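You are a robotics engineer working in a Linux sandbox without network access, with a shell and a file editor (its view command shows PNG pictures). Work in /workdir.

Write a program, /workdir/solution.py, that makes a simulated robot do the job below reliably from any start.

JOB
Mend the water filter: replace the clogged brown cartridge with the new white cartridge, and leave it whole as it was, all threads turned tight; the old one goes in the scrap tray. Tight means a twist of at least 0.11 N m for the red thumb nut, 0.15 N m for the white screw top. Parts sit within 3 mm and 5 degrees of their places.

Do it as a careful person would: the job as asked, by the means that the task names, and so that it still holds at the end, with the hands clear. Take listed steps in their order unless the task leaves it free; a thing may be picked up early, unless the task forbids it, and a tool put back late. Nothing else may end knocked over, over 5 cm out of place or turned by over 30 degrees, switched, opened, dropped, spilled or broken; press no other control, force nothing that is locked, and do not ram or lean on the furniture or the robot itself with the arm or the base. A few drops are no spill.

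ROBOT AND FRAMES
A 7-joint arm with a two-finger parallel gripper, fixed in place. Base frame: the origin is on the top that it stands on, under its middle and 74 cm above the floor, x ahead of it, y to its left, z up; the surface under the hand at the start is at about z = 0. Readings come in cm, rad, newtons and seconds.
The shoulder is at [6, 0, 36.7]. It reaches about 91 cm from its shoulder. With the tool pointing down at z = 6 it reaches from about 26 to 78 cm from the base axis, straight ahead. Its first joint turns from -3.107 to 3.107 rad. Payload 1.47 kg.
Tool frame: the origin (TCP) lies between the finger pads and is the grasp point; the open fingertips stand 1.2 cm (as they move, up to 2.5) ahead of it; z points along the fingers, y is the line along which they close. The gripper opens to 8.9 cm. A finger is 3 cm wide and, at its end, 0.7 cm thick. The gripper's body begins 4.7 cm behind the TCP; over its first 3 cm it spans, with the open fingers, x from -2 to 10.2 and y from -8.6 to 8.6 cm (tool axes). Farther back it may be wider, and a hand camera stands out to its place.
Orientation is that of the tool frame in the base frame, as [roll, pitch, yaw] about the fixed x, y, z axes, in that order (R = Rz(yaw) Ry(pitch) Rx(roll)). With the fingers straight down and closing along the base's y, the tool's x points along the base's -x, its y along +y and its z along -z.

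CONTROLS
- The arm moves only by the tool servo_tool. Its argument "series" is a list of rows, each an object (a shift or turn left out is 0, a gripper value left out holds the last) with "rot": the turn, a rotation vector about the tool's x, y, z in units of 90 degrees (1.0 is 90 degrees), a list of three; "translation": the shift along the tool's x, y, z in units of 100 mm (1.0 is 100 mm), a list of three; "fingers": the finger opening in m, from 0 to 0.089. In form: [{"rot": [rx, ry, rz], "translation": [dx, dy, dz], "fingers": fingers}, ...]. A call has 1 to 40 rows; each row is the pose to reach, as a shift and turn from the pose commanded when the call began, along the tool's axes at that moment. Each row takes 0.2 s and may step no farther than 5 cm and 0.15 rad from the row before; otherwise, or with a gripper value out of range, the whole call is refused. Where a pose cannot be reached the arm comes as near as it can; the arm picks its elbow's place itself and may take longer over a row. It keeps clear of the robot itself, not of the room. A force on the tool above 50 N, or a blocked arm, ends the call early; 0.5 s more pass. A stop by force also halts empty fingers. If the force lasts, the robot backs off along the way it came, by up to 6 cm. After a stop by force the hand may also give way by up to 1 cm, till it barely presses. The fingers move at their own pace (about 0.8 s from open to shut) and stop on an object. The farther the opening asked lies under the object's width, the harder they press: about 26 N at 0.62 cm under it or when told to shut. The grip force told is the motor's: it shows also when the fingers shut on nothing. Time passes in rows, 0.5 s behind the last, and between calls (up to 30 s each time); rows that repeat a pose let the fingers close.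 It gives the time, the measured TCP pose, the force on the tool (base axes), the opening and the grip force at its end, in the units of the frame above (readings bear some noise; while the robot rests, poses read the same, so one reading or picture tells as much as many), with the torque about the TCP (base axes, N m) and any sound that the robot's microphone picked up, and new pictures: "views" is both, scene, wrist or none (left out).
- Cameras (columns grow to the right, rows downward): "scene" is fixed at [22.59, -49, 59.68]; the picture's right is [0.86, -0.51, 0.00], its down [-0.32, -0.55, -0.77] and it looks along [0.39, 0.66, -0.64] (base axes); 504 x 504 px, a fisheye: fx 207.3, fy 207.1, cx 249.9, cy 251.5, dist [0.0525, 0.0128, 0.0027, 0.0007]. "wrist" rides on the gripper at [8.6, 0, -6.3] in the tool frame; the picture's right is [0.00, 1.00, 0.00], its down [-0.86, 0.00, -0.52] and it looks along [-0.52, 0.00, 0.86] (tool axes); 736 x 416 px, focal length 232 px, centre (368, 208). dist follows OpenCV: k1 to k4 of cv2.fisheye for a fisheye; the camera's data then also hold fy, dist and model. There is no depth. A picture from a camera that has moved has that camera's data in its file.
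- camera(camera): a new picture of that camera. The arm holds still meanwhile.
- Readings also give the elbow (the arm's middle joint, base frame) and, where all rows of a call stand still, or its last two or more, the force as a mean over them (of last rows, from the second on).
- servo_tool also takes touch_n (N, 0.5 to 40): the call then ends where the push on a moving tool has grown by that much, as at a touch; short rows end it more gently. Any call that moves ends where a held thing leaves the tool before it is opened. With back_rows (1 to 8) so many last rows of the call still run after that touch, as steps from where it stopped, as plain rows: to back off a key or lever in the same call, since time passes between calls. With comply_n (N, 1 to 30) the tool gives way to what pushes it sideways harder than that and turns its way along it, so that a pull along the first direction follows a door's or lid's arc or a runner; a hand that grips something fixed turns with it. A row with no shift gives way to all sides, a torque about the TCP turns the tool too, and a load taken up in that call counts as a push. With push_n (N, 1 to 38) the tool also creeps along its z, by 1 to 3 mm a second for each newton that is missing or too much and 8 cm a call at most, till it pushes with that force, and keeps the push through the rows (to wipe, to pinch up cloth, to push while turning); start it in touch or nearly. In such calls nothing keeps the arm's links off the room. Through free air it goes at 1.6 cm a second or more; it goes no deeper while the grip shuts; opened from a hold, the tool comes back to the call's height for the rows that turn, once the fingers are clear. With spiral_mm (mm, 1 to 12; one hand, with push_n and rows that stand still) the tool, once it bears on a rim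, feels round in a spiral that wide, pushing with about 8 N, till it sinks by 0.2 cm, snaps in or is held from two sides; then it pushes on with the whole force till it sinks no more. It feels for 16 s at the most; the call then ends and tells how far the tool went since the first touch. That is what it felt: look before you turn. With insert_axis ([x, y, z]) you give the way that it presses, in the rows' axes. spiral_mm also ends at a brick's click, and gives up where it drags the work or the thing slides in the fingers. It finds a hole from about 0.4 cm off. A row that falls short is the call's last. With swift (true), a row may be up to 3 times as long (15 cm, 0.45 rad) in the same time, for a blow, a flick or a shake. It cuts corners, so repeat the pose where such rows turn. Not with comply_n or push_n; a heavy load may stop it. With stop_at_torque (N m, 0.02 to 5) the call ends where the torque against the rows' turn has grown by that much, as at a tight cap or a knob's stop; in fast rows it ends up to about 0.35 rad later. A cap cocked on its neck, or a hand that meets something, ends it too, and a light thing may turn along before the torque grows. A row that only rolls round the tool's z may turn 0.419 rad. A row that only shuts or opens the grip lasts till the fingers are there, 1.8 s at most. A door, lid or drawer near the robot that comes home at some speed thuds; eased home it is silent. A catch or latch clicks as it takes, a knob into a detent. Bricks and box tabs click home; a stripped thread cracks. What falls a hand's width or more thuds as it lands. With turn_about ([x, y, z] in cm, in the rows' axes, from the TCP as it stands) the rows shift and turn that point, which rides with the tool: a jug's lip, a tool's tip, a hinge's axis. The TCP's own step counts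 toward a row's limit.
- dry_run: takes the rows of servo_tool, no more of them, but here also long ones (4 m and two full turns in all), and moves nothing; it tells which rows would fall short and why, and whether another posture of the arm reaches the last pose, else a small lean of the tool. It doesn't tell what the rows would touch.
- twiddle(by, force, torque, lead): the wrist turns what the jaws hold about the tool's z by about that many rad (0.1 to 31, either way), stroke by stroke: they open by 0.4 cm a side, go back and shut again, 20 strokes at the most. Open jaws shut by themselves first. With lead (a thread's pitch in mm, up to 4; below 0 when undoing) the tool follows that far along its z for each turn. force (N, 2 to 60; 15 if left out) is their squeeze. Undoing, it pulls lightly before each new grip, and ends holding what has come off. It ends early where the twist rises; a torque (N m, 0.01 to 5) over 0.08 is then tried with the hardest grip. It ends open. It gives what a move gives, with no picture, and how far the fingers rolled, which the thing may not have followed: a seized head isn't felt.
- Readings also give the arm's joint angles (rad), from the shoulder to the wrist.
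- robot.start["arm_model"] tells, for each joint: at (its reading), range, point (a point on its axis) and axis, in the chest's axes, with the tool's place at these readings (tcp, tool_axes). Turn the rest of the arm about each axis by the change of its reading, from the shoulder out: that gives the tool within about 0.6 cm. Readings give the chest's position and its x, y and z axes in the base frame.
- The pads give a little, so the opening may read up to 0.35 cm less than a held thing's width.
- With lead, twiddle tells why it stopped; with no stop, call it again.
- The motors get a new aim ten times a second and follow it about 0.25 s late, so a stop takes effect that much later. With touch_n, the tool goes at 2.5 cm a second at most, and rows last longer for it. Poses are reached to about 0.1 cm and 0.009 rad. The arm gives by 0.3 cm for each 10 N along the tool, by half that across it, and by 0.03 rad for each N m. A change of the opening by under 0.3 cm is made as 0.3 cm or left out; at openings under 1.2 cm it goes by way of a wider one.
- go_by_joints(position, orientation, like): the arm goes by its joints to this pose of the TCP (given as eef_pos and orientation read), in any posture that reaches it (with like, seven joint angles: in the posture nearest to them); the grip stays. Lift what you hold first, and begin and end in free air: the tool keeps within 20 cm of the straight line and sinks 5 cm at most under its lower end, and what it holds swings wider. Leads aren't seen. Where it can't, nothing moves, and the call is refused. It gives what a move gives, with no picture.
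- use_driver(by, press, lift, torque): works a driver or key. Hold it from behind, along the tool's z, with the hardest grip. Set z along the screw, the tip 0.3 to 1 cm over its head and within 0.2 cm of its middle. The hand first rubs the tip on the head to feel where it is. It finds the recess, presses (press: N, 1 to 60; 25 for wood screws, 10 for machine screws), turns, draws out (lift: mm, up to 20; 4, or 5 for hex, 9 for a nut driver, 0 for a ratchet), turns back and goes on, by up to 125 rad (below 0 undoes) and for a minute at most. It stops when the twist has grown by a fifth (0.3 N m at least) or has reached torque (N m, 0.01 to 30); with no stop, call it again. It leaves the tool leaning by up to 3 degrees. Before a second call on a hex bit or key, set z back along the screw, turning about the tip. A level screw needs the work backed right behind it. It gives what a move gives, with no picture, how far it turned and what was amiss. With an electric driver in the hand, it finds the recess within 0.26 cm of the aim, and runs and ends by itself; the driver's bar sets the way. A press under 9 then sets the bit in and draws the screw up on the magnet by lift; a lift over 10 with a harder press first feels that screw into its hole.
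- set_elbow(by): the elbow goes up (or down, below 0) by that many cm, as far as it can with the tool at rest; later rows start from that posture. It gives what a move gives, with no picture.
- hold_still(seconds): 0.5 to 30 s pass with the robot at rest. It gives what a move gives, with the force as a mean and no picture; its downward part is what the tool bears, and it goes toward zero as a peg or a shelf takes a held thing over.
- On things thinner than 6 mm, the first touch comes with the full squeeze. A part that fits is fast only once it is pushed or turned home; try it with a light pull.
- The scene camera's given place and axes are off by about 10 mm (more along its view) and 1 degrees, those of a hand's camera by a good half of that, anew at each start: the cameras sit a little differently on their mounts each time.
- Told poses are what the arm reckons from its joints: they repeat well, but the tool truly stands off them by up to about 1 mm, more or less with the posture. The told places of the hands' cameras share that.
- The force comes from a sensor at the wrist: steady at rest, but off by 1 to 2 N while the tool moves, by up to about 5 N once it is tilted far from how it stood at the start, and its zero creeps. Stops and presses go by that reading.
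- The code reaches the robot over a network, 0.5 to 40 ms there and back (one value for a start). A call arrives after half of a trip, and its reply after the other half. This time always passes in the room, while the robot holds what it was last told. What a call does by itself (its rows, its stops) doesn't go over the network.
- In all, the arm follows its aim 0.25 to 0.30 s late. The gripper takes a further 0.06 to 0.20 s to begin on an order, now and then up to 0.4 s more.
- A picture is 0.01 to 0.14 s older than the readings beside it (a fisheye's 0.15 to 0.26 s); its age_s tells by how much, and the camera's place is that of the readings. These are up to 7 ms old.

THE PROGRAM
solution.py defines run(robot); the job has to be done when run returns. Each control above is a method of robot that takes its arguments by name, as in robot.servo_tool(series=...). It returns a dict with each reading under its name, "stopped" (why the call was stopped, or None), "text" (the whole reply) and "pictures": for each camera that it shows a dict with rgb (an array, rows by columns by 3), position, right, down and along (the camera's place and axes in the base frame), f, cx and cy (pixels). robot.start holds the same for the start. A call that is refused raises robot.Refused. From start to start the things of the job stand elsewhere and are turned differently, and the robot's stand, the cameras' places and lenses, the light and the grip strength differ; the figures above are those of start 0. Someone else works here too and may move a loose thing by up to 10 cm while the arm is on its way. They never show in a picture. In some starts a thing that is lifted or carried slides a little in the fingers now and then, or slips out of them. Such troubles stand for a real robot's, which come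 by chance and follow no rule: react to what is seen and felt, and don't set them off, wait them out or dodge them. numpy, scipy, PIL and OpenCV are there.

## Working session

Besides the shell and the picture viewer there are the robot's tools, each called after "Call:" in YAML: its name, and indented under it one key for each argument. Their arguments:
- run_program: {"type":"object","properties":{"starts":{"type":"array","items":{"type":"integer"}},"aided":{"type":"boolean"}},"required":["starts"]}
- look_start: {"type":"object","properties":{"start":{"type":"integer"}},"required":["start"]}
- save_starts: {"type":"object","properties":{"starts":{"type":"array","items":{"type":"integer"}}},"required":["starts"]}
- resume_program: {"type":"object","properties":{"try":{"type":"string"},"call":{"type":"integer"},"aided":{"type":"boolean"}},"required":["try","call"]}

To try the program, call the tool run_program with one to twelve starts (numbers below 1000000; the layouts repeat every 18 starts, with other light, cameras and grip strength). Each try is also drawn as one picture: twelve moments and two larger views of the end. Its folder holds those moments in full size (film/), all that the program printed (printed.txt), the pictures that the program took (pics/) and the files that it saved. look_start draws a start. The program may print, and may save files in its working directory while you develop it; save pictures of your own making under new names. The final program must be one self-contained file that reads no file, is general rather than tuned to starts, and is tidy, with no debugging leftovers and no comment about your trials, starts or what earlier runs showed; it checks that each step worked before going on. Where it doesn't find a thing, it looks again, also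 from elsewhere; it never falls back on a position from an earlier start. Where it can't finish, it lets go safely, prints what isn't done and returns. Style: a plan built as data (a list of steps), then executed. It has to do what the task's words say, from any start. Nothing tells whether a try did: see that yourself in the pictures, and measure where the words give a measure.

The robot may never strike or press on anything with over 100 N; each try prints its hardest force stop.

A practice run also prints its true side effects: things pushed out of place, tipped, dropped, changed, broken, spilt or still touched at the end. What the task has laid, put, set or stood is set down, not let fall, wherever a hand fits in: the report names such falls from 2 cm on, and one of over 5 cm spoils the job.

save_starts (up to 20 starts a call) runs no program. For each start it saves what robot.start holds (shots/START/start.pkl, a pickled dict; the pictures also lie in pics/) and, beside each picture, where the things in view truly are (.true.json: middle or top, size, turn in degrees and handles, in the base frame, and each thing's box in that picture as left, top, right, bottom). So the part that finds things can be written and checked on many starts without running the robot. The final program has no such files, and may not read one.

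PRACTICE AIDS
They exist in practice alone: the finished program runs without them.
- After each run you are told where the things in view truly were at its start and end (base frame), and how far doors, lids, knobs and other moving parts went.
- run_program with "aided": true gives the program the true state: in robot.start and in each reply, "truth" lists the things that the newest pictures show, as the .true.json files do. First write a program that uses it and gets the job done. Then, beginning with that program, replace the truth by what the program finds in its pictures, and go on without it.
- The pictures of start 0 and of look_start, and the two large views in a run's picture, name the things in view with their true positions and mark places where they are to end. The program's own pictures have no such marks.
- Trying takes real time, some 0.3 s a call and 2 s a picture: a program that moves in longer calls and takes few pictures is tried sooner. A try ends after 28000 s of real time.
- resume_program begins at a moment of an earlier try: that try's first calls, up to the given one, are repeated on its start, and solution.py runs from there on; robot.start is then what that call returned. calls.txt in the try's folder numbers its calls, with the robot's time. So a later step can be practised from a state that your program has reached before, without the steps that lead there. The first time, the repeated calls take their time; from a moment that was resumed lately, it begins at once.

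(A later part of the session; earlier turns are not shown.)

View /workdir/v/sc0.png

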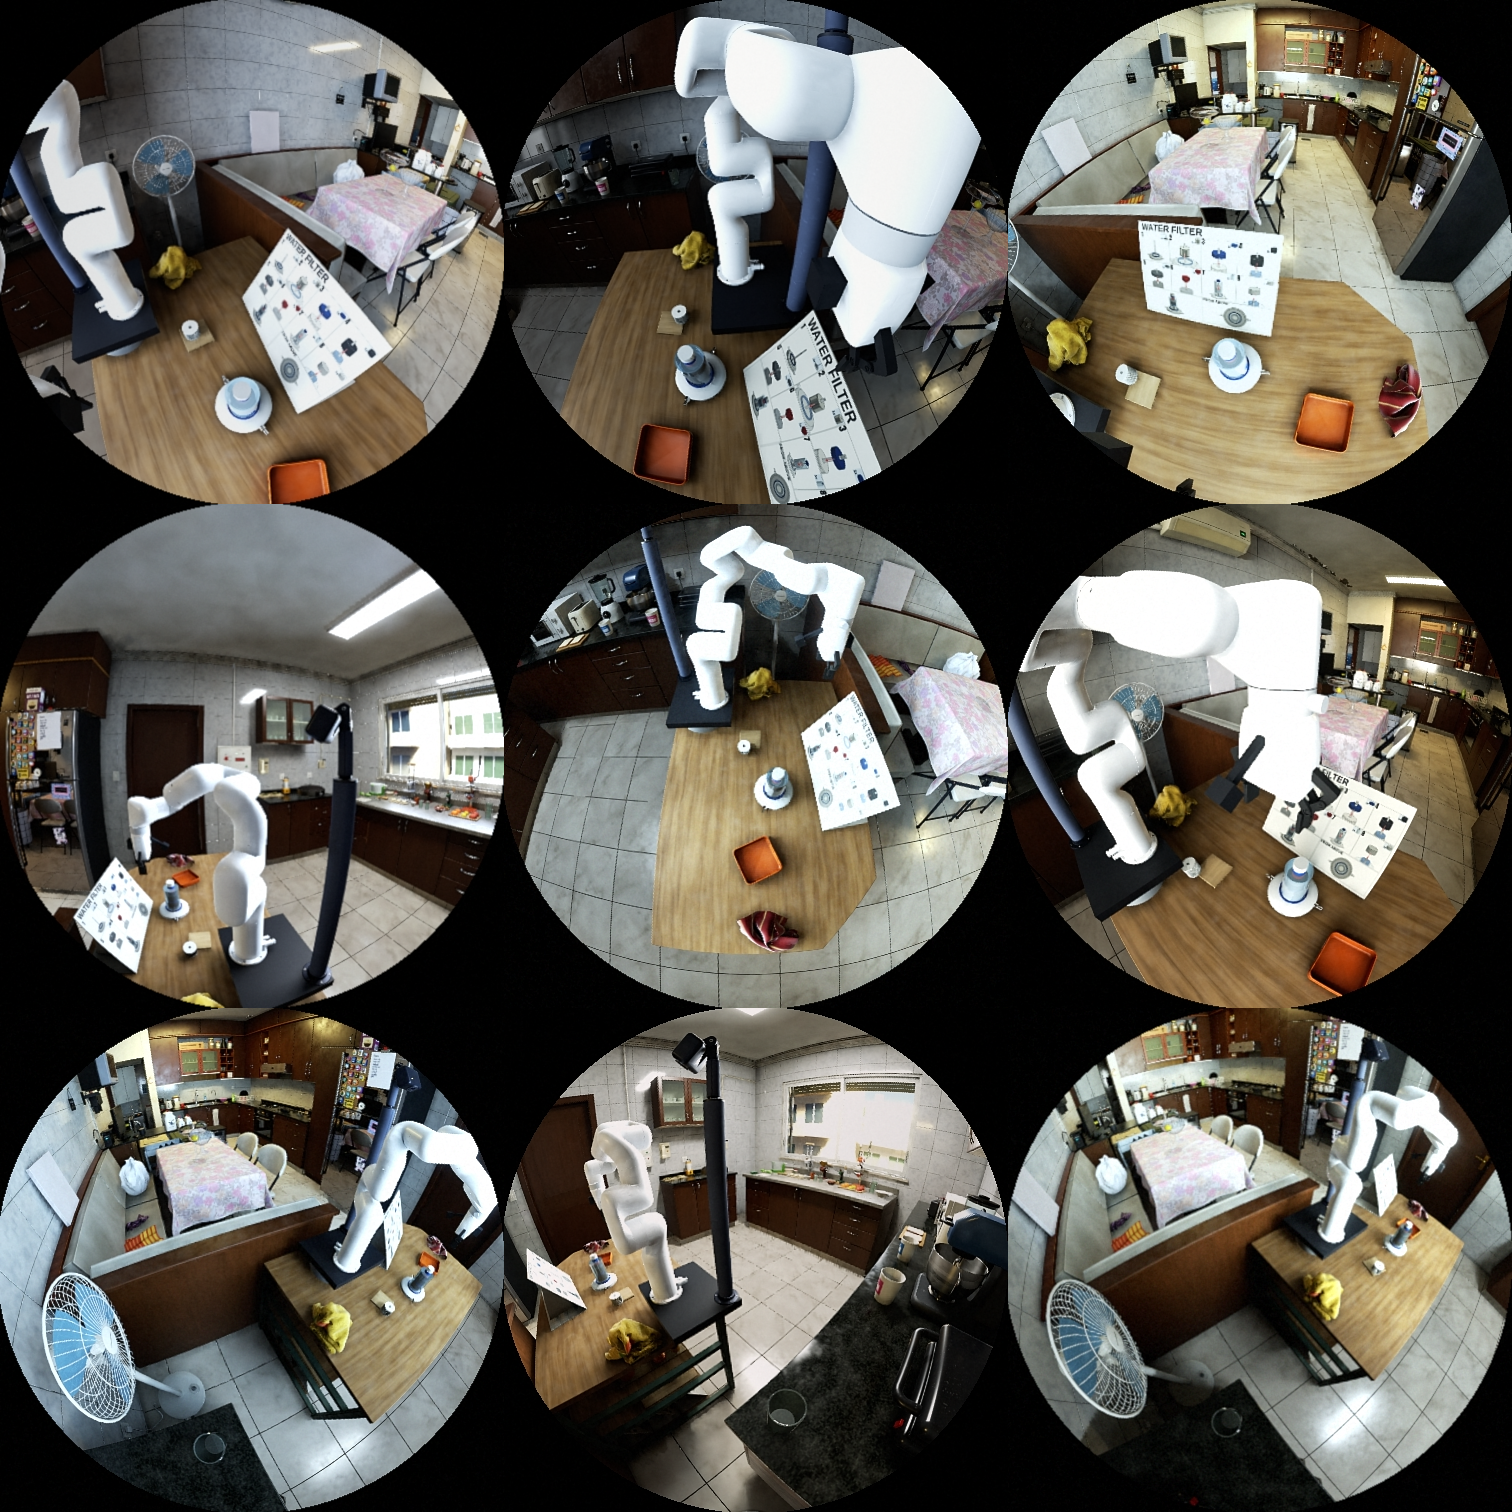

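View /workdir/v/wr0.png

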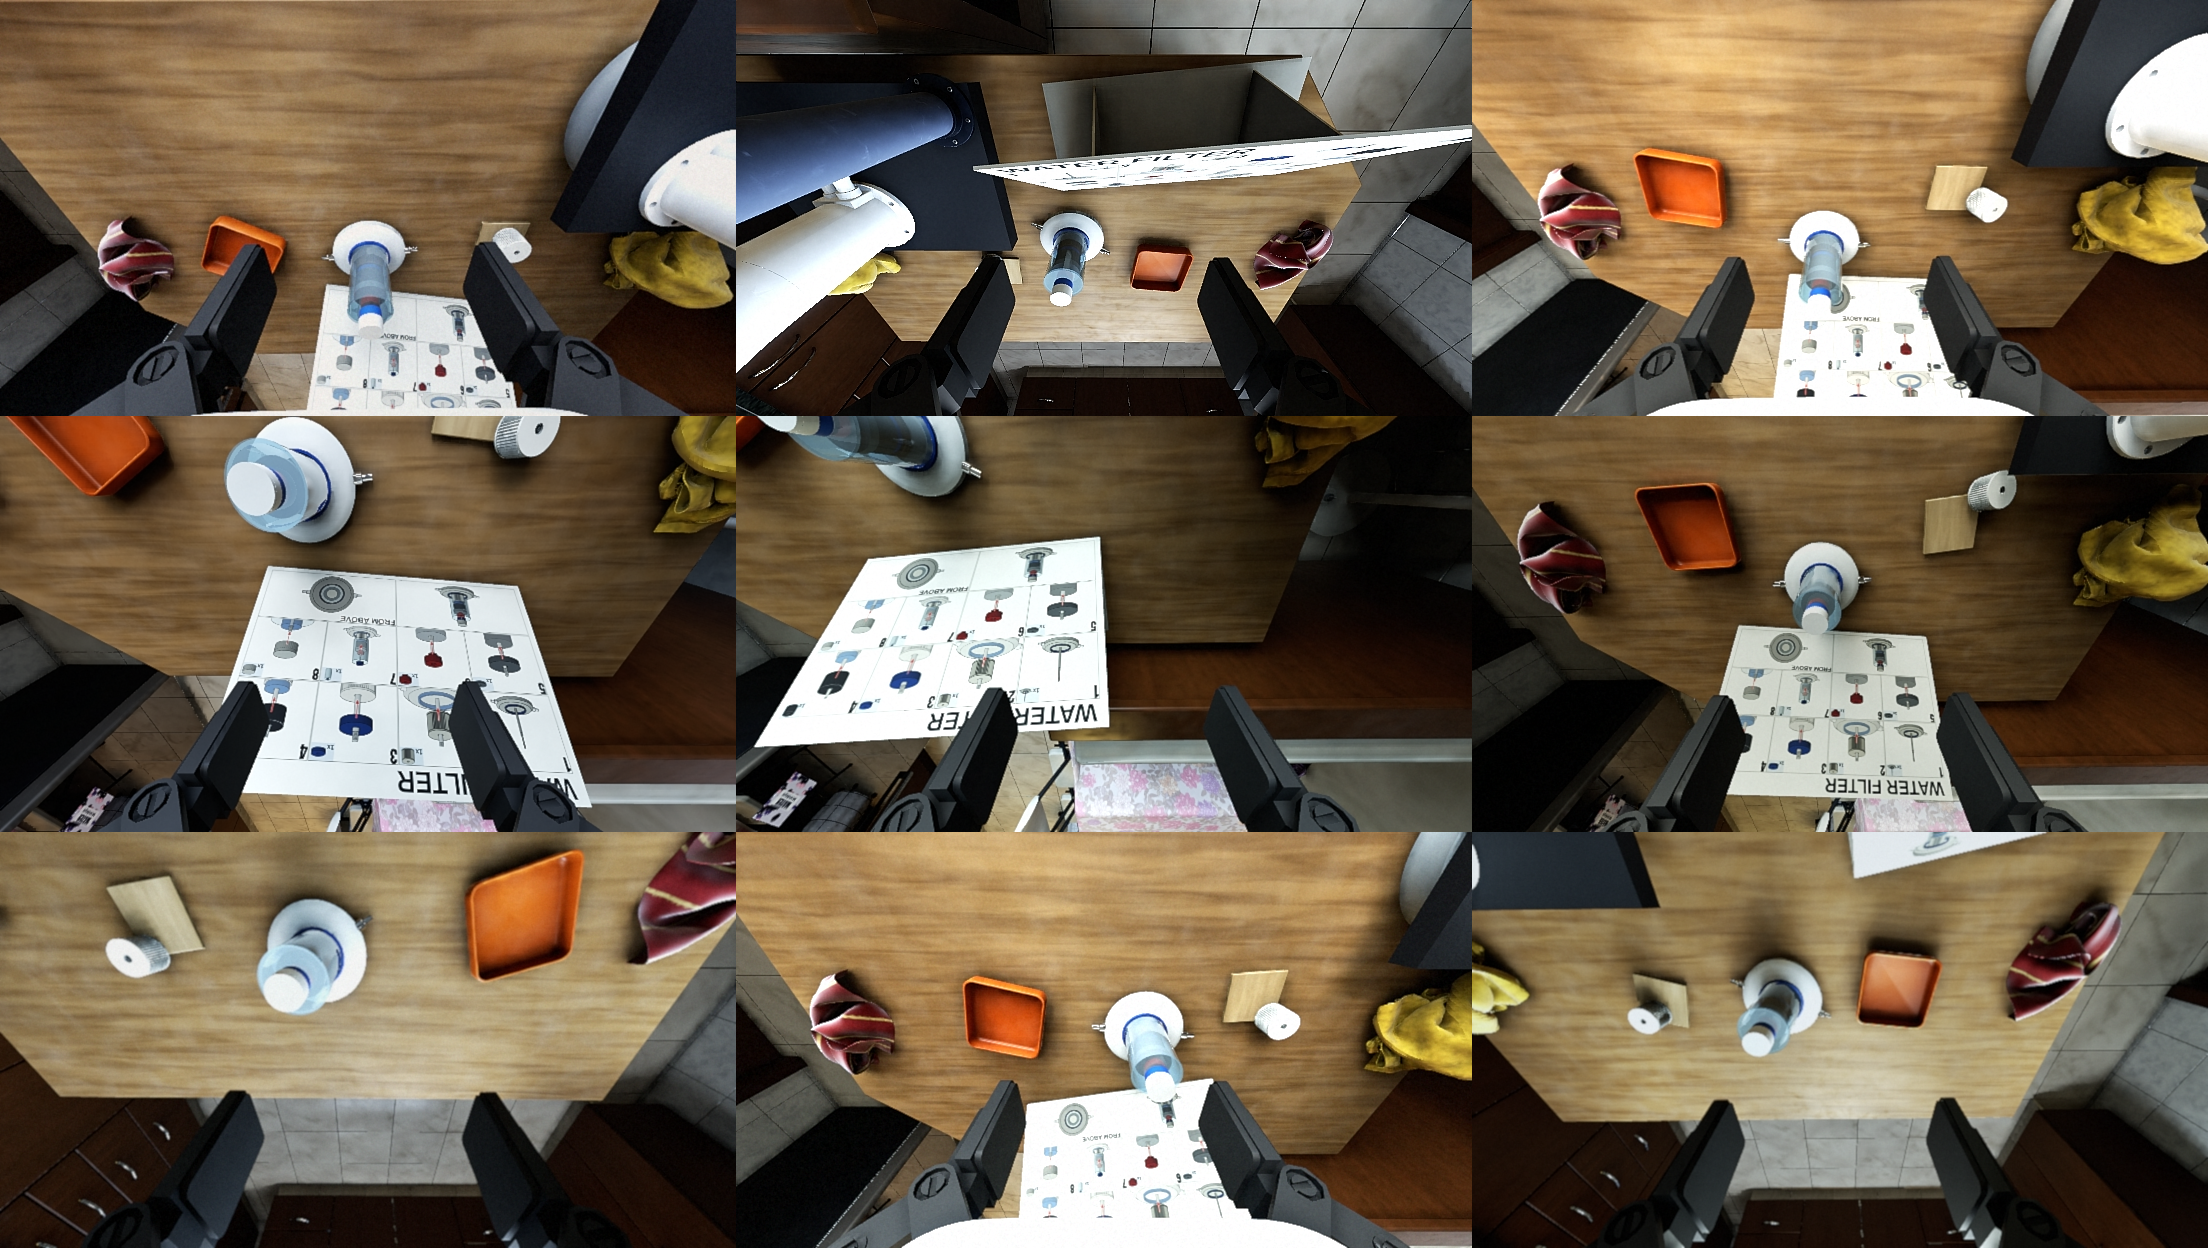

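View /workdir/v/wr1.png

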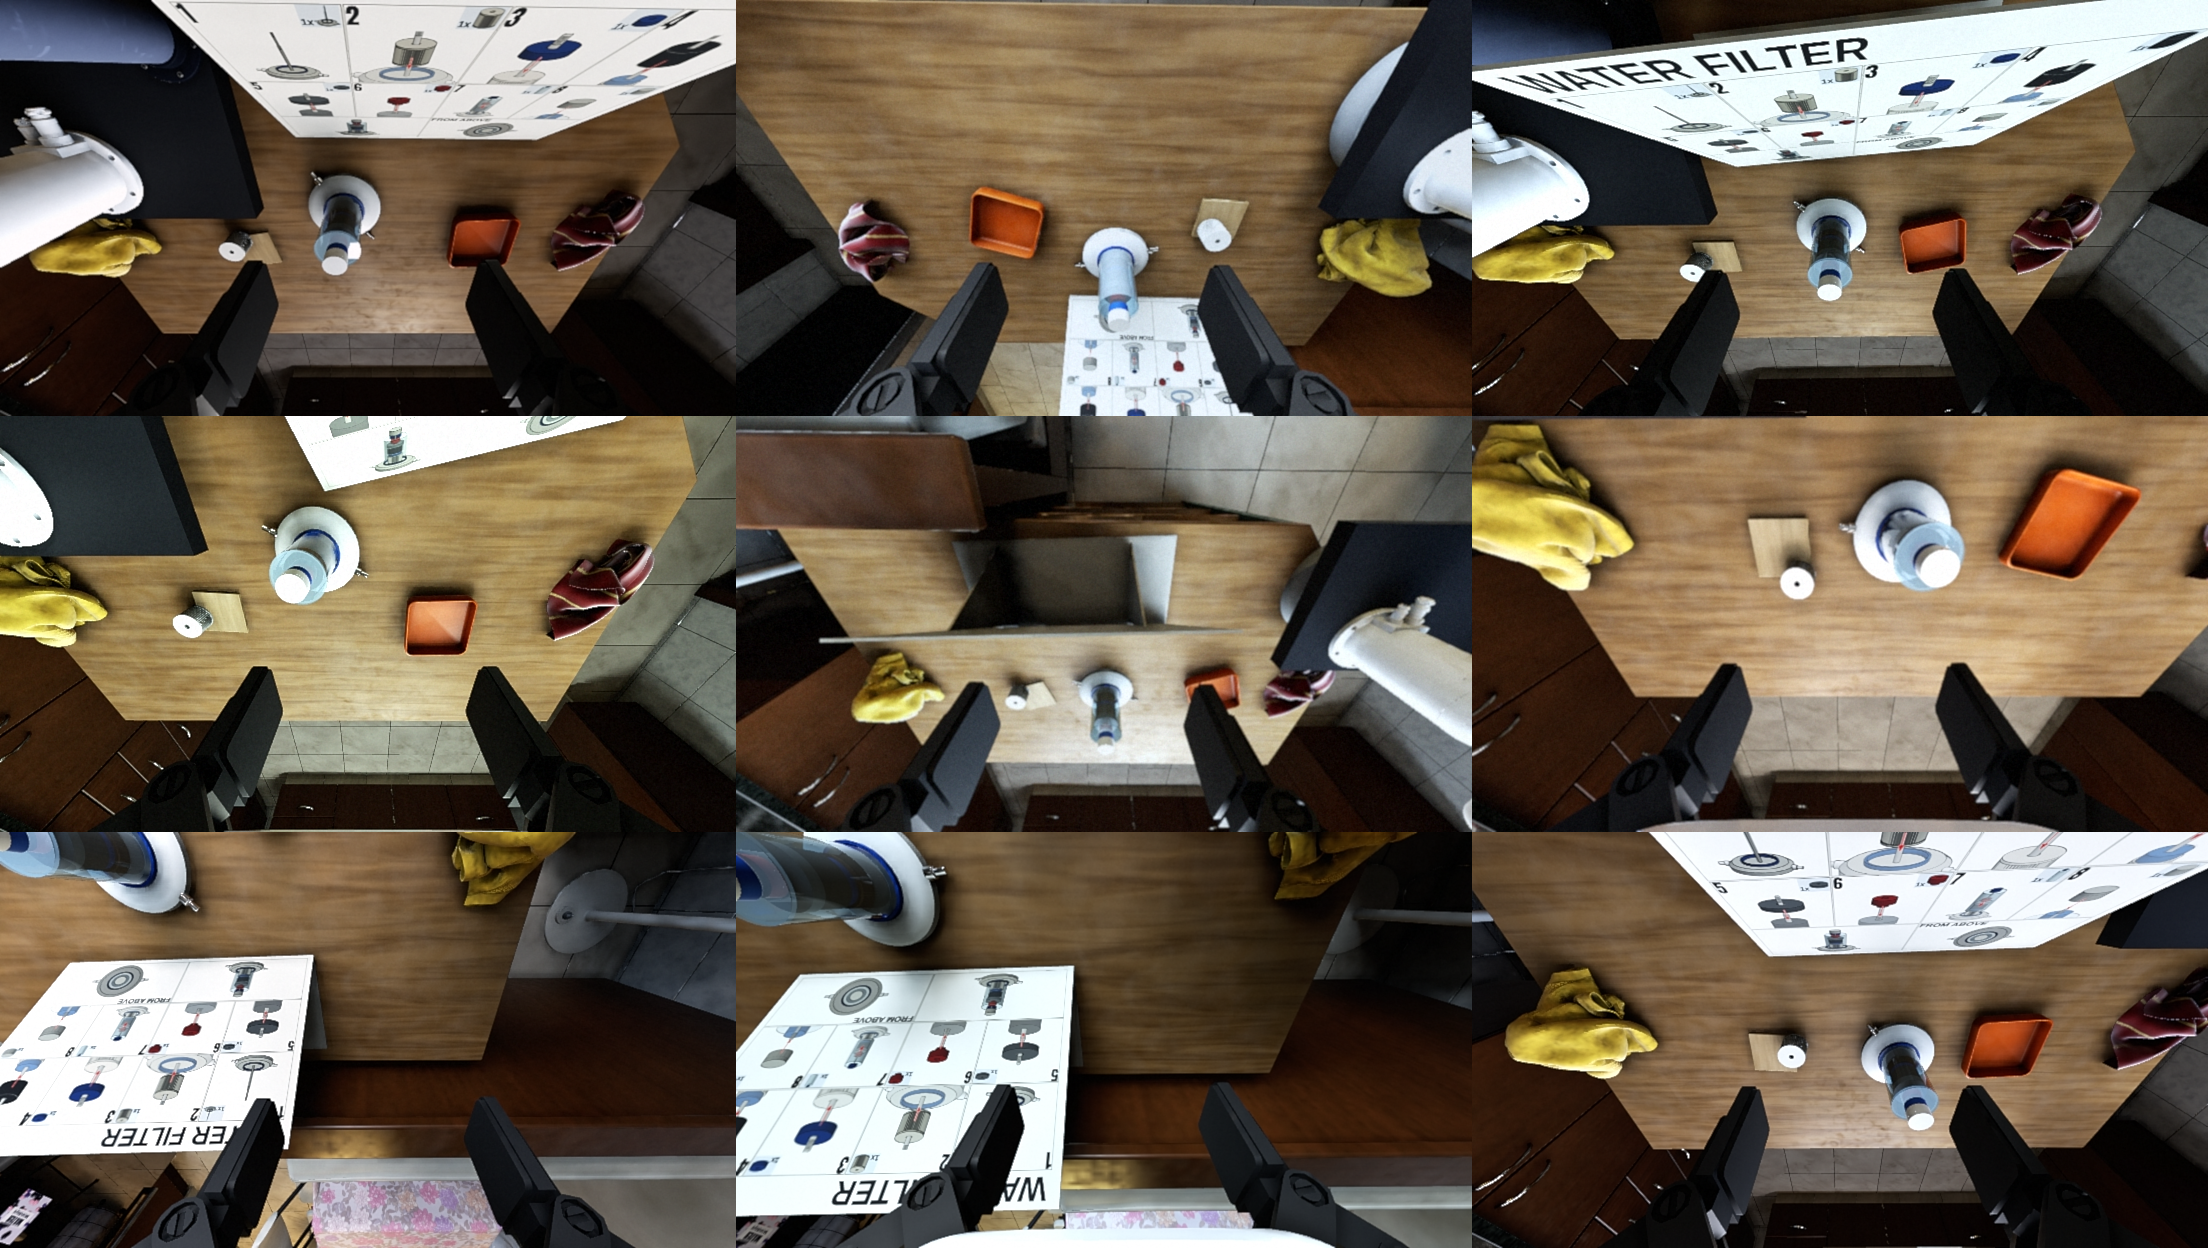

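```bash
cd /workdir; python3 -c "
import pickle,json,numpy as np
from PIL import Image
for i in range(15,18):
    s=pickle.load(open(f'shots/{i}/start.pkl','rb'))
    th={}
    for c in ['scene','wrist']:
        for t in json.load(open(f'shots/{i}/pics/000_{c}.true.json'))['things']: th[t['name']]=t
    print('START',i,s['eef_pos'],s['orientation'],s['joint angles'],'scene',s['pictures']['scene']['position'], 'f',s['pictures']['wrist']['f'])
    for n,t in th.items():
        if n in ('blue spacer','carbon block','pressure plate','filter cover','red thumb nut','white screw top','clogged brown cartridge'): continue
        print('   ',t)
"
```

```text
START 15 [44.83, -11.57, 35.76] [3.14, 0.002, 3.141] [-1.777, -0.82, 1.129, 2.143, 0.73, 1.464, 2.234] scene [ 22.88 -49.86  75.42] f 232.1
    {'name': 'water filter base', 'centre': [30.5, -44.4, 8.3], 'size': [19.2, 14.4, 16.6], 'yaw': -136.0, 'tilt': 0, 'foot_top_z': [0.0, 16.6], 'box': [87, 0, 201, 81]}
    {'name': 'new white cartridge', 'centre': [23.1, -25.1, 2.8], 'size': [5.0, 5.0, 4.0], 'yaw': -133.0, 'tilt': 0, 'foot_top_z': [0.8, 4.8]}
    {'name': 'filter scrap', 'top': [22.0, -66.6, 0.4], 'size': [12.4, 12.4], 'yaw': -78.0}
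    {'name': 'yellow t-shirt', 'centre': [26.1, 6.7, 3.6], 'corners': [[36.8, 3.3, 0.2], [29.6, 13.9, 0.6], [15.1, 9.6, 0.3], [22.1, -2.7, 1.5]], 'top_z': 12.1, 'own_corners': [[19.1, 7.3, 0.1], [25.4, 6.2, 0.1], [31.7, 0.6, 1.2], [20.1, 12.3, 0.4]], 'lies_open': 0.17, 'neck': [34.6, 6.4, 0.2], 'box': [452, 0, 575, 75]}
    {'name': 'water filter leaflet', 'centre': [54.4, -41.7, 13.3], 'size': [42.0, 19.3, 26.5], 'yaw': -88.0, 'tilt': 0, 'foot_top_z': [0.0, 26.5], 'box': [0, 123, 327, 324]}
    {'name': 'cartridge board', 'centre': [20.2, -24.5, 0.4], 'size': [9.0, 9.0, 0.8], 'yaw': -103.0, 'tilt': 0, 'foot_top_z': [0.0, 0.8]}
START 16 [45.38, -9.28, 29.59] [-3.14, -0.002, -3.138] [-1.784, -0.951, 1.246, 2.251, 0.895, 1.407, 2.197] scene [21.17 48.89 60.04] f 232.1
    {'name': 'water filter base', 'centre': [35.0, -38.4, 8.3], 'size': [19.2, 14.4, 16.6], 'yaw': -81.0, 'tilt': 0, 'foot_top_z': [0.0, 16.6], 'box': [67, 0, 212, 114]}
    {'name': 'new white cartridge', 'centre': [20.5, -18.2, 2.8], 'size': [5.0, 5.0, 4.0], 'yaw': 87.0, 'tilt': 0, 'foot_top_z': [0.8, 4.8]}
    {'name': 'filter scrap', 'top': [20.0, -59.6, 0.4], 'size': [12.4, 12.4], 'yaw': -121.0}
    {'name': 'water filter leaflet', 'centre': [55.6, -34.9, 13.3], 'size': [42.0, 19.3, 26.5], 'yaw': -89.0, 'tilt': 0, 'foot_top_z': [0.0, 26.5], 'box': [0, 134, 347, 384]}
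    {'name': 'cartridge board', 'centre': [20.0, -15.6, 0.4], 'size': [9.0, 9.0, 0.8], 'yaw': -82.0, 'tilt': 0, 'foot_top_z': [0.0, 0.8]}
    {'name': 'yellow t-shirt', 'centre': [26.1, 16.7, 3.6], 'corners': [[36.8, 13.3, 0.2], [29.6, 23.9, 0.6], [15.1, 19.6, 0.3], [22.1, 7.3, 1.5]], 'top_z': 12.1, 'own_corners': [[19.1, 17.3, 0.1], [25.4, 16.2, 0.1], [31.8, 10.6, 1.2], [20.1, 22.3, 0.4]], 'lies_open': 0.17, 'neck': [34.6, 16.4, 0.2], 'box': [533, 0, 680, 69]}
START 17 [16.89, -45.57, 32.86] [-3.142, 0.0, 3.141] [-1.344, -0.002, 0.009, 2.039, 0.0, 1.107, 1.805] scene [ 40.17 -63.62  60.06] f 232.1
    {'name': 'water filter base', 'centre': [35.7, -35.1, 8.3], 'size': [19.2, 14.4, 16.6], 'yaw': 41.0, 'tilt': 0, 'foot_top_z': [0.0, 16.6], 'box': [389, 190, 462, 252]}
    {'name': 'new white cartridge', 'centre': [33.2, -55.4, 2.8], 'size': [5.0, 5.0, 4.0], 'yaw': 132.0, 'tilt': 0, 'foot_top_z': [0.8, 4.8], 'box': [306, 202, 336, 236]}
    {'name': 'filter scrap', 'top': [33.4, -15.0, 0.4], 'size': [12.4, 12.4], 'yaw': 93.0}
    {'name': 'water filter leaflet', 'centre': [6.2, -37.2, 13.3], 'size': [42.0, 19.3, 26.5], 'yaw': 92.0, 'tilt': 0, 'foot_top_z': [0.0, 26.5], 'box': [178, 0, 736, 124]}
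    {'name': 'cartridge board', 'centre': [35.2, -60.0, 0.4], 'size': [9.0, 9.0, 0.8], 'yaw': 87.0, 'tilt': 0, 'foot_top_z': [0.0, 0.8], 'box': [276, 200, 326, 240]}
```

```bash
cd /workdir; cat > lib0.py <<'EOF'
import numpy as np
from scipy.spatial.transform import Rotation as Rot
from PIL import Image

def Rof(r): return Rot.from_euler('xyz', r['orientation']).as_matrix()
def down(yaw, tilt=0.0):
    """tool x points along heading yaw (rad); tilt about tool y"""
    x=np.array([np.cos(yaw),np.sin(yaw),0]); z=np.array([0,0,-1.0]); y=np.cross(z,x)
    return np.column_stack([x,y,z])@Rot.from_rotvec([0,tilt,0]).as_matrix()
class Arm:
    def __init__(s,robot):
        s.r=robot; s.last=robot.start; s.n=0
    @property
    def p(s): return np.array(s.last['eef_pos'])
    @property
    def R(s): return Rof(s.last)
    def show(s,tag):
        l=s.last
        print(tag,'t',l['time_s'],'p',l['eef_pos'],'o',l['orientation'],'F',l['contact_force'],'T',l['ft_torque'],'w',l['gripper_width'],l['gripper_force'],'q',l['joint angles'],'stop',l['stopped'])
    def move(s,p,R=None,fingers=None,step=4.0,hold=0,verbose=False,**kw):
        p0,R0=s.p,s.R
        R=R0 if R is None else R
        d=R0.T@(np.array(p)-p0); rv=Rot.from_matrix(R0.T@R).as_rotvec()
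        n=int(max(1,np.ceil(np.linalg.norm(d)/step),np.ceil(np.linalg.norm(rv)/0.14)))
        rows=[{'translation':list(d*k/n/10),'rot':list(rv*k/n/(np.pi/2))} for k in range(1,n+1)]
        rows+= [dict(rows[-1]) for _ in range(hold)]
        if fingers is not None:
            for r in rows: r['fingers']=fingers
        s.last=s.r.servo_tool(series=rows,**kw)
        s.show('move')
        if verbose: print(s.last['text'])
        return s.last
    def grip(s,w,**kw):
        s.last=s.r.servo_tool(series=[{'fingers':w}],**kw); s.show('grip'); return s.last
    def call(s,name,**kw):
        s.last=getattr(s.r,name)(**kw); print(name,kw,'\n',s.last['text']); return s.last
    def pic(s,name=None,cam='wrist'):
        r=s.r.camera(camera=cam)
        return r
EOF
cat > e1.py <<'EOF'
def run(robot):
    a=Arm(robot)
    T={t['name']:t for t in robot.start['truth']}
    c=np.array(T['water filter base']['centre'])
    print(robot.start['truth'])
    R=down(np.pi)
    a.move([c[0]-5,c[1],35],R,hold=1); r=a.pic(); print(r.keys()); print(r['text']); print(r['truth'])
    a.move([c[0],c[1],27],R,hold=1); a.pic()
    a.move([c[0],c[1],21],R,hold=1); a.pic()
    a.move([c[0]+16,c[1],28],down(np.pi,-0.5),hold=1); a.pic()
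    a.move([c[0]+16,c[1],28],down(np.pi,0.0),hold=1); a.pic()
    a.move([c[0]-10,c[1],28],R,hold=1); a.pic()
    a.move([c[0]-14,c[1],18],down(np.pi,-0.4),hold=1); a.pic()
    a.move([c[0]-14,c[1],30],R,hold=1)
    n=np.array(T['new white cartridge']['centre'])
    a.move([n[0],n[1],30],R,hold=1); a.pic()
    print(robot.dry_run(series=[{'translation':[0,0,2.0]}])['text'])
EOF
cat lib0.py e1.py > solution.py
```

```text
(no output)
```

Call:
run_program:
  starts: [0]
  aided: true

```text
start 0: the program ran to its end; ended at 16 s after 18 calls; force stops 0; side effects: none; picture: runs/002_start0/film.png
truly, at the start (base frame, cm): water filter base middle [25.7, -40.6, 8.3], turned -84.0 degrees; new white cartridge middle [22.5, -14.0, 2.8], turned -95.0 degrees; blue spacer middle [25.7, -40.6, 6.7], turned -84.0 degrees; carbon block middle [25.7, -40.6, 8.8], turned -84.0 degrees; pressure plate middle [25.7, -40.6, 10.8], turned -84.0 degrees; filter cover middle [25.7, -40.6, 8.9], turned -84.0 degrees; red thumb nut middle [25.7, -40.6, 12.3], turned -84.0 degrees; white screw top middle [25.7, -40.6, 16.4], turned -84.0 degrees; clogged brown cartridge middle [25.7, -40.6, 4.2], turned -84.0 degrees; filter scrap top [25.1, -65.1, 0.4], turned -119.0 degrees; scrap tray middle [25.1, -65.1, 1.5], turned -119.0 degrees; cartridge board middle [23.4, -14.8, 0.4], turned -90.0 degrees
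truly, at the end (base frame, cm): water filter base middle [25.7, -40.6, 8.3], turned -84.0 degrees; new white cartridge middle [22.5, -14.0, 2.8], turned -95.0 degrees; blue spacer middle [25.7, -40.6, 6.7], turned -84.0 degrees; carbon block middle [25.7, -40.6, 8.8], turned -84.0 degrees; pressure plate middle [25.7, -40.6, 10.8], turned -84.0 degrees; filter cover middle [25.7, -40.6, 8.9], turned -84.0 degrees; red thumb nut middle [25.7, -40.6, 12.3], turned -84.0 degrees; white screw top middle [25.7, -40.6, 16.4], turned -84.0 degrees; clogged brown cartridge middle [25.7, -40.6, 4.2], turned -84.0 degrees; filter scrap top [25.1, -65.1, 0.4], turned -119.0 degrees; cartridge board middle [23.4, -14.8, 0.4], turned -90.0 degrees; water filter leaflet middle [49.3, -31.3, 13.3], turned -101.0 degrees; yellow t-shirt middle [26.0, 16.7, 3.6], its own corners (two of the hem, then the upper outer ends) [[19.1, 17.3, 0.1], [25.4, 16.2, 0.1], [31.7, 10.6, 1.2], [20.1, 22.3, 0.4]], the middle of its top edge [34.6, 16.4, 0.2], 17% lying open
'tilt': 0, 'foot_top_z': [2.2, 15.5]}, {'name': 'red thumb nut', 'centre': [25.7, -40.6, 12.3], 'size': [3.0, 3.0, 1.9], 'yaw': -84.0, 'tilt': 0, 'foot_top_z': [11.4, 13.3]}, {'name': 'white screw top', 'centre': [25.7, -40.6, 16.4], 'size': [3.6, 3.6, 1.8], 'yaw': -84.0, 'tilt': 0, 'foot_top_z': [15.5, 17.3]}, {'name': 'clogged brown cartridge', 'centre': [25.7, -40.6, 4.2], 'size': [5.0, 5.0, 4.0], 'yaw': -84.0, 'tilt': 0, 'foot_top_z': [2.2, 6.2]}, {'name': 'filter scrap', 'top': [25.1, -65.1, 0.4], 'size': [12.4, 12.4], 'yaw': -119.0}, {'name': 'water filter leaflet', 'centre': [49.3, -31.3, 13.3], 'size': [42.0, 19.3, 26.5], 'yaw': -101.0, 'tilt': 0, 'foot_top_z': [0.0, 26.5]}, {'name': 'scrap tray', 'centre': [25.1, -65.1,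 1.5], 'size': [13.0, 13.0, 3.0], 'yaw': -119.0, 'tilt': 0, 'foot_top_z': [0.0, 3.0]}, {'name': 'cartridge board', 'centre': [23.4, -14.8, 0.4], 'size': [9.0, 9.0, 0.8], 'yaw': -90.0, 'tilt': 0, 'foot_top_z': [0.0, 0.8]}]
move t 3.4 p [25.7, -40.63, 27.02] o [-3.14, 0.002, -3.142] F [-0.2, 0.1, 0.1] T [-0.01, -0.04, 0.0] w 8.88 0.1 q [-1.47, 0.007, 0.351, 2.206, -0.002, 0.929, 2.023] stop None
move t 4.6 p [25.62, -40.55, 21.0] o [-3.14, -0.005, -3.141] F [-0.2, -0.1, 0.4] T [0.01, -0.03, 0.0] w 8.88 0.0 q [-1.445, 0.112, 0.33, 2.278, -0.059, 0.759, 2.068] stop None
move t 6.5 p [41.75, -40.62, 27.99] o [3.137, 0.496, -3.14] F [0.0, 0.2, 0.0] T [-0.04, 0.0, -0.02] w 8.88 0.1 q [-1.501, 0.154, 0.557, 2.136, 0.548, 0.66, 1.775] stop None
move t 8.1 p [41.65, -40.69, 28.0] o [-3.141, 0.009, 3.136] F [0.0, 0.1, 0.0] T [0.0, 0.0, 0.0] w 8.88 0.2 q [-1.237, 0.297, 0.426, 1.833, -0.134, 1.035, 2.388] stop None
move t 10.3 p [15.66, -40.6, 28.11] o [-3.142, 0.002, 3.14] F [0.3, -0.1, 0.0] T [0.01, 0.06, 0.0] w 8.88 0.0 q [-1.48, -0.119, 0.138, 2.309, 0.023, 0.949, 1.789] stop None
move t 11.7 p [11.71, -40.61, 18.04] o [-3.142, 0.395, -3.142] F [0.2, 0.0, 0.0] T [-0.01, 0.03, 0.0] w 8.88 0.0 q [-1.545, 0.082, -0.04, 2.435, 0.618, 0.73, 1.07] stop None
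move t 13.1 p [11.62, -40.64, 30.01] o [-3.14, 0.0, -3.14] F [0.2, 0.0, -0.1] T [0.0, 0.03, 0.0] w 8.88 0.1 q [-1.466, -0.166, 0.031, 2.304, 0.005, 1.004, 1.702] stop None
move t 15.8 p [22.44, -13.95, 29.98] o [-3.14, -0.002, -3.14] F [-0.1, -0.3, 0.0] T [0.05, -0.02, 0.0] w 8.88 0.1 q [-1.361, -1.117, 0.532, 2.815, 0.478, 1.401, 1.944] stop None
would fall short: row 1 (row 1: the arm would meet the robot's body; short by 9.8 cm and 0.0 rad; another posture of the arm reaches the last pose)
```

```bash
cd /workdir; ls runs/002_start0 runs/002_start0/*/; cat runs/002_start0/calls.txt | cut -c1-200; python3 -c "
import glob,numpy as np
from PIL import Image
f=sorted(glob.glob('runs/002_start0/pics/*wrist.png'))
print(f)
ims=[np.array(Image.open(x).convert('RGB')) for x in f[-8:]]
Image.fromarray(np.vstack([np.hstack(ims[i:i+2]) for i in range(0,8,2)])).save('v/a.png')
"
```

```text
runs/002_start0:
calls.txt
film
film.png
pics
printed.txt
solution.py

runs/002_start0/film/:
00_0s.png
01_0s.png
02_6s.png
03_6s.png
04_6s.png
05_6s.png
06_12s.png
07_12s.png
08_12s.png
09_12s.png
10_16s.png
11_16s.png

runs/002_start0/pics/:
000_scene.json
000_scene.png
000_wrist.json
000_wrist.png
002_wrist.json
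002_wrist.png
004_wrist.json
004_wrist.png
006_wrist.json
006_wrist.png
009_wrist.json
009_wrist.png
011_wrist.json
011_wrist.png
013_wrist.json
013_wrist.png
016_wrist.json
016_wrist.png
019_wrist.json
019_wrist.png
1 2.0 s servo_tool
2 2.0 s camera
3 3.4 s servo_tool
4 3.5 s camera
5 4.6 s servo_tool
6 4.7 s camera
7 6.5 s servo_tool
8 6.5 s camera
9 8.1 s servo_tool
10 8.1 s camera
11 10.3 s servo_tool
12 10.3 s camera
13 11.7 s servo_tool
14 11.7 s camera
15 13.1 s servo_tool
16 15.8 s servo_tool
17 15.8 s camera
18 15.9 s dry_run
['runs/002_start0/pics/000_wrist.png', 'runs/002_start0/pics/002_wrist.png', 'runs/002_start0/pics/004_wrist.png', 'runs/002_start0/pics/006_wrist.png', 'runs/002_start0/pics/009_wrist.png', 'runs/002_start0/pics/011_wrist.png', 'runs/002_start0/pics/013_wrist.png', 'runs/002_start0/pics/016_wrist.png', 'runs/002_start0/pics/019_wrist.png']
```

View /workdir/v/a.png

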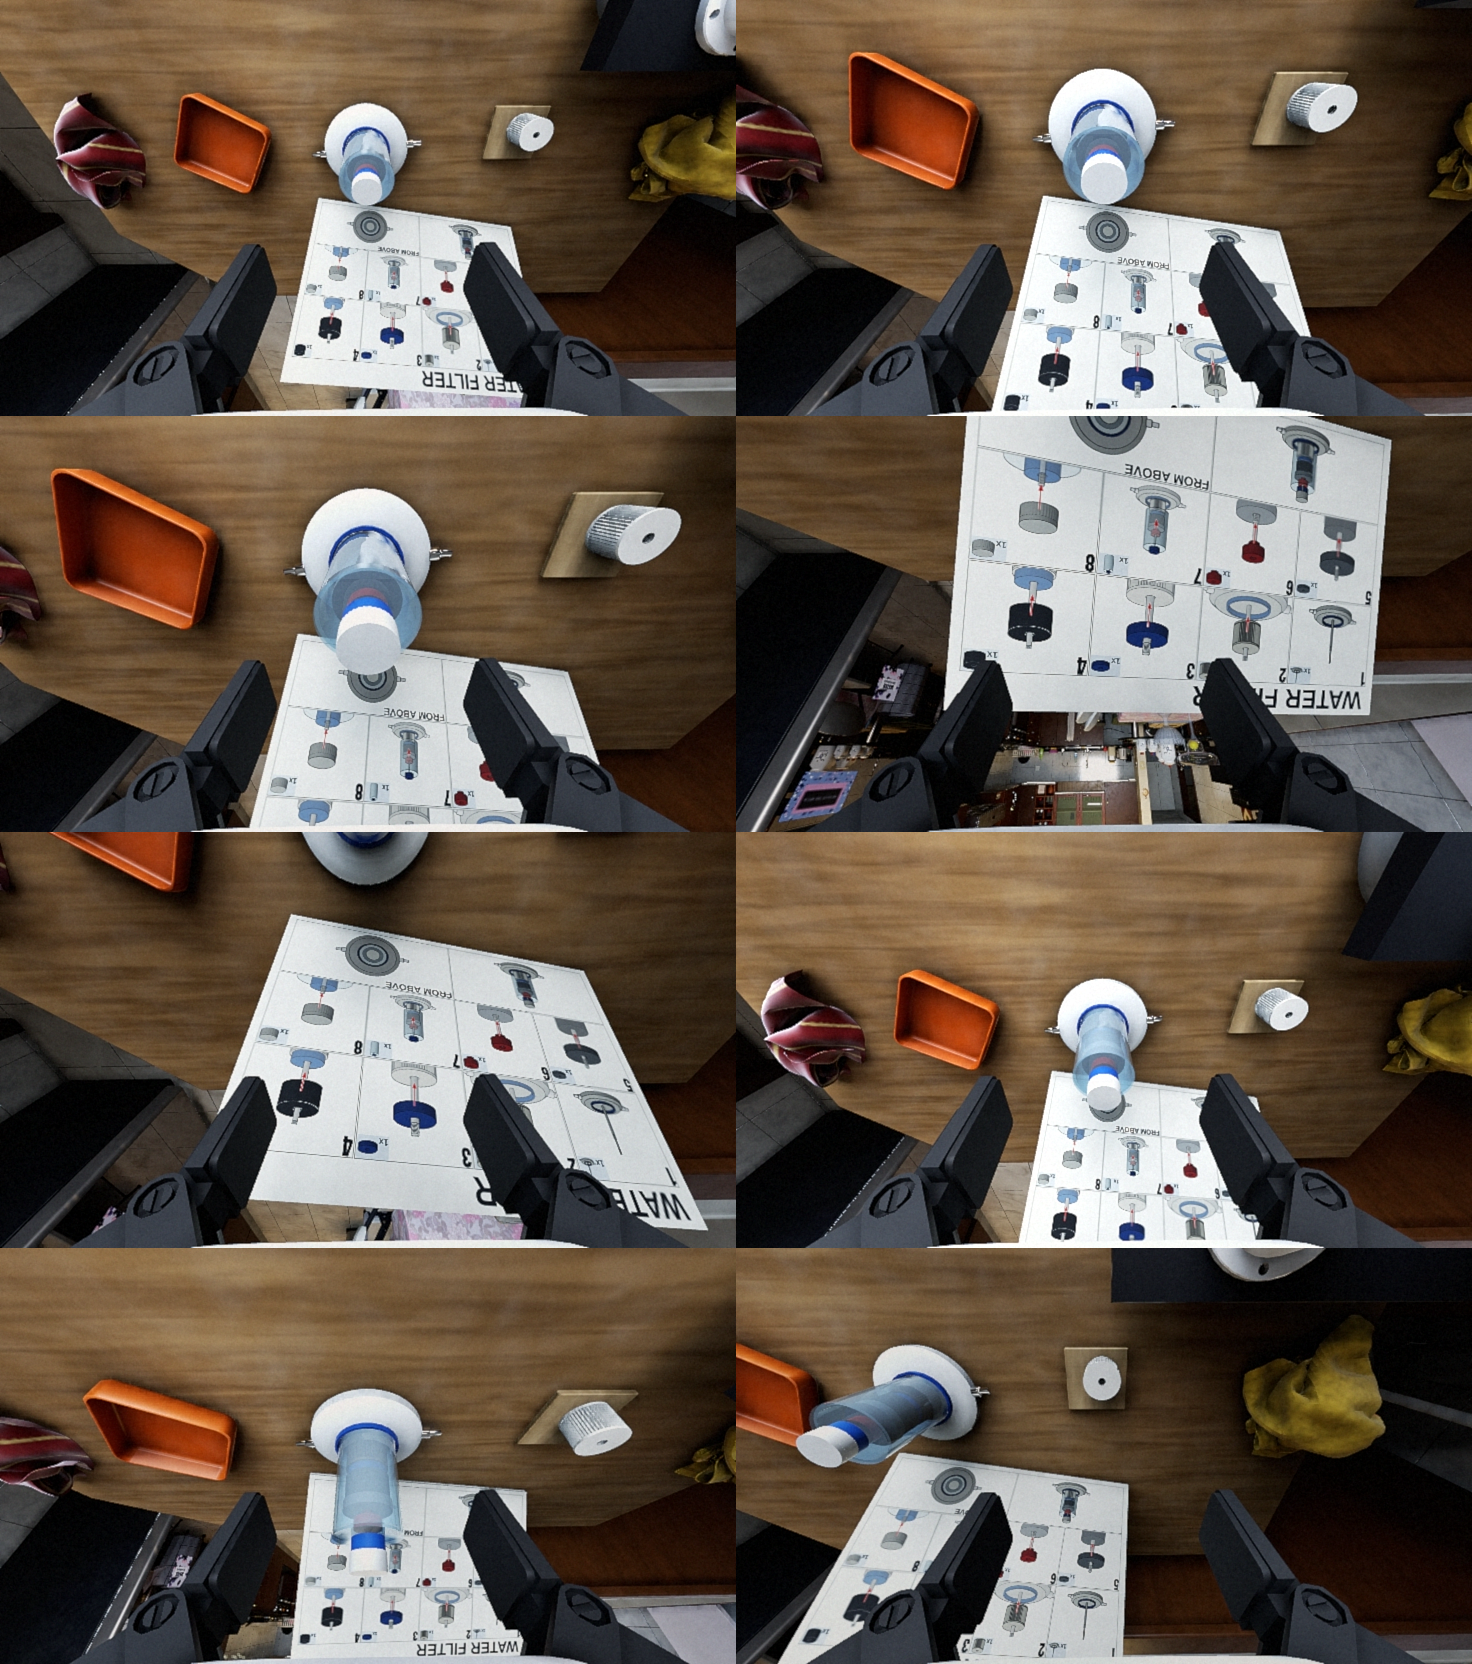

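```bash
cd /workdir; python3 -c "
from PIL import Image
im=Image.open('runs/002_start0/pics/009_wrist.png').convert('RGB').crop((200,0,660,310)).rotate(180).resize((1610,1085),Image.LANCZOS); im.save('v/a.png')
a=Image.open('runs/002_start0/pics/016_wrist.png').convert('RGB').crop((280,120,460,340)).rotate(180).resize((900,1100),Image.LANCZOS)
b=Image.open('runs/002_start0/pics/006_wrist.png').convert('RGB').crop((280,50,460,270)).rotate(180).resize((900,1100),Image.LANCZOS)
c=Image.new('RGB',(1800,1100)); c.paste(a,(0,0)); c.paste(b,(900,0)); c.save('v/b.png')
"
```

```text
(no output)
```

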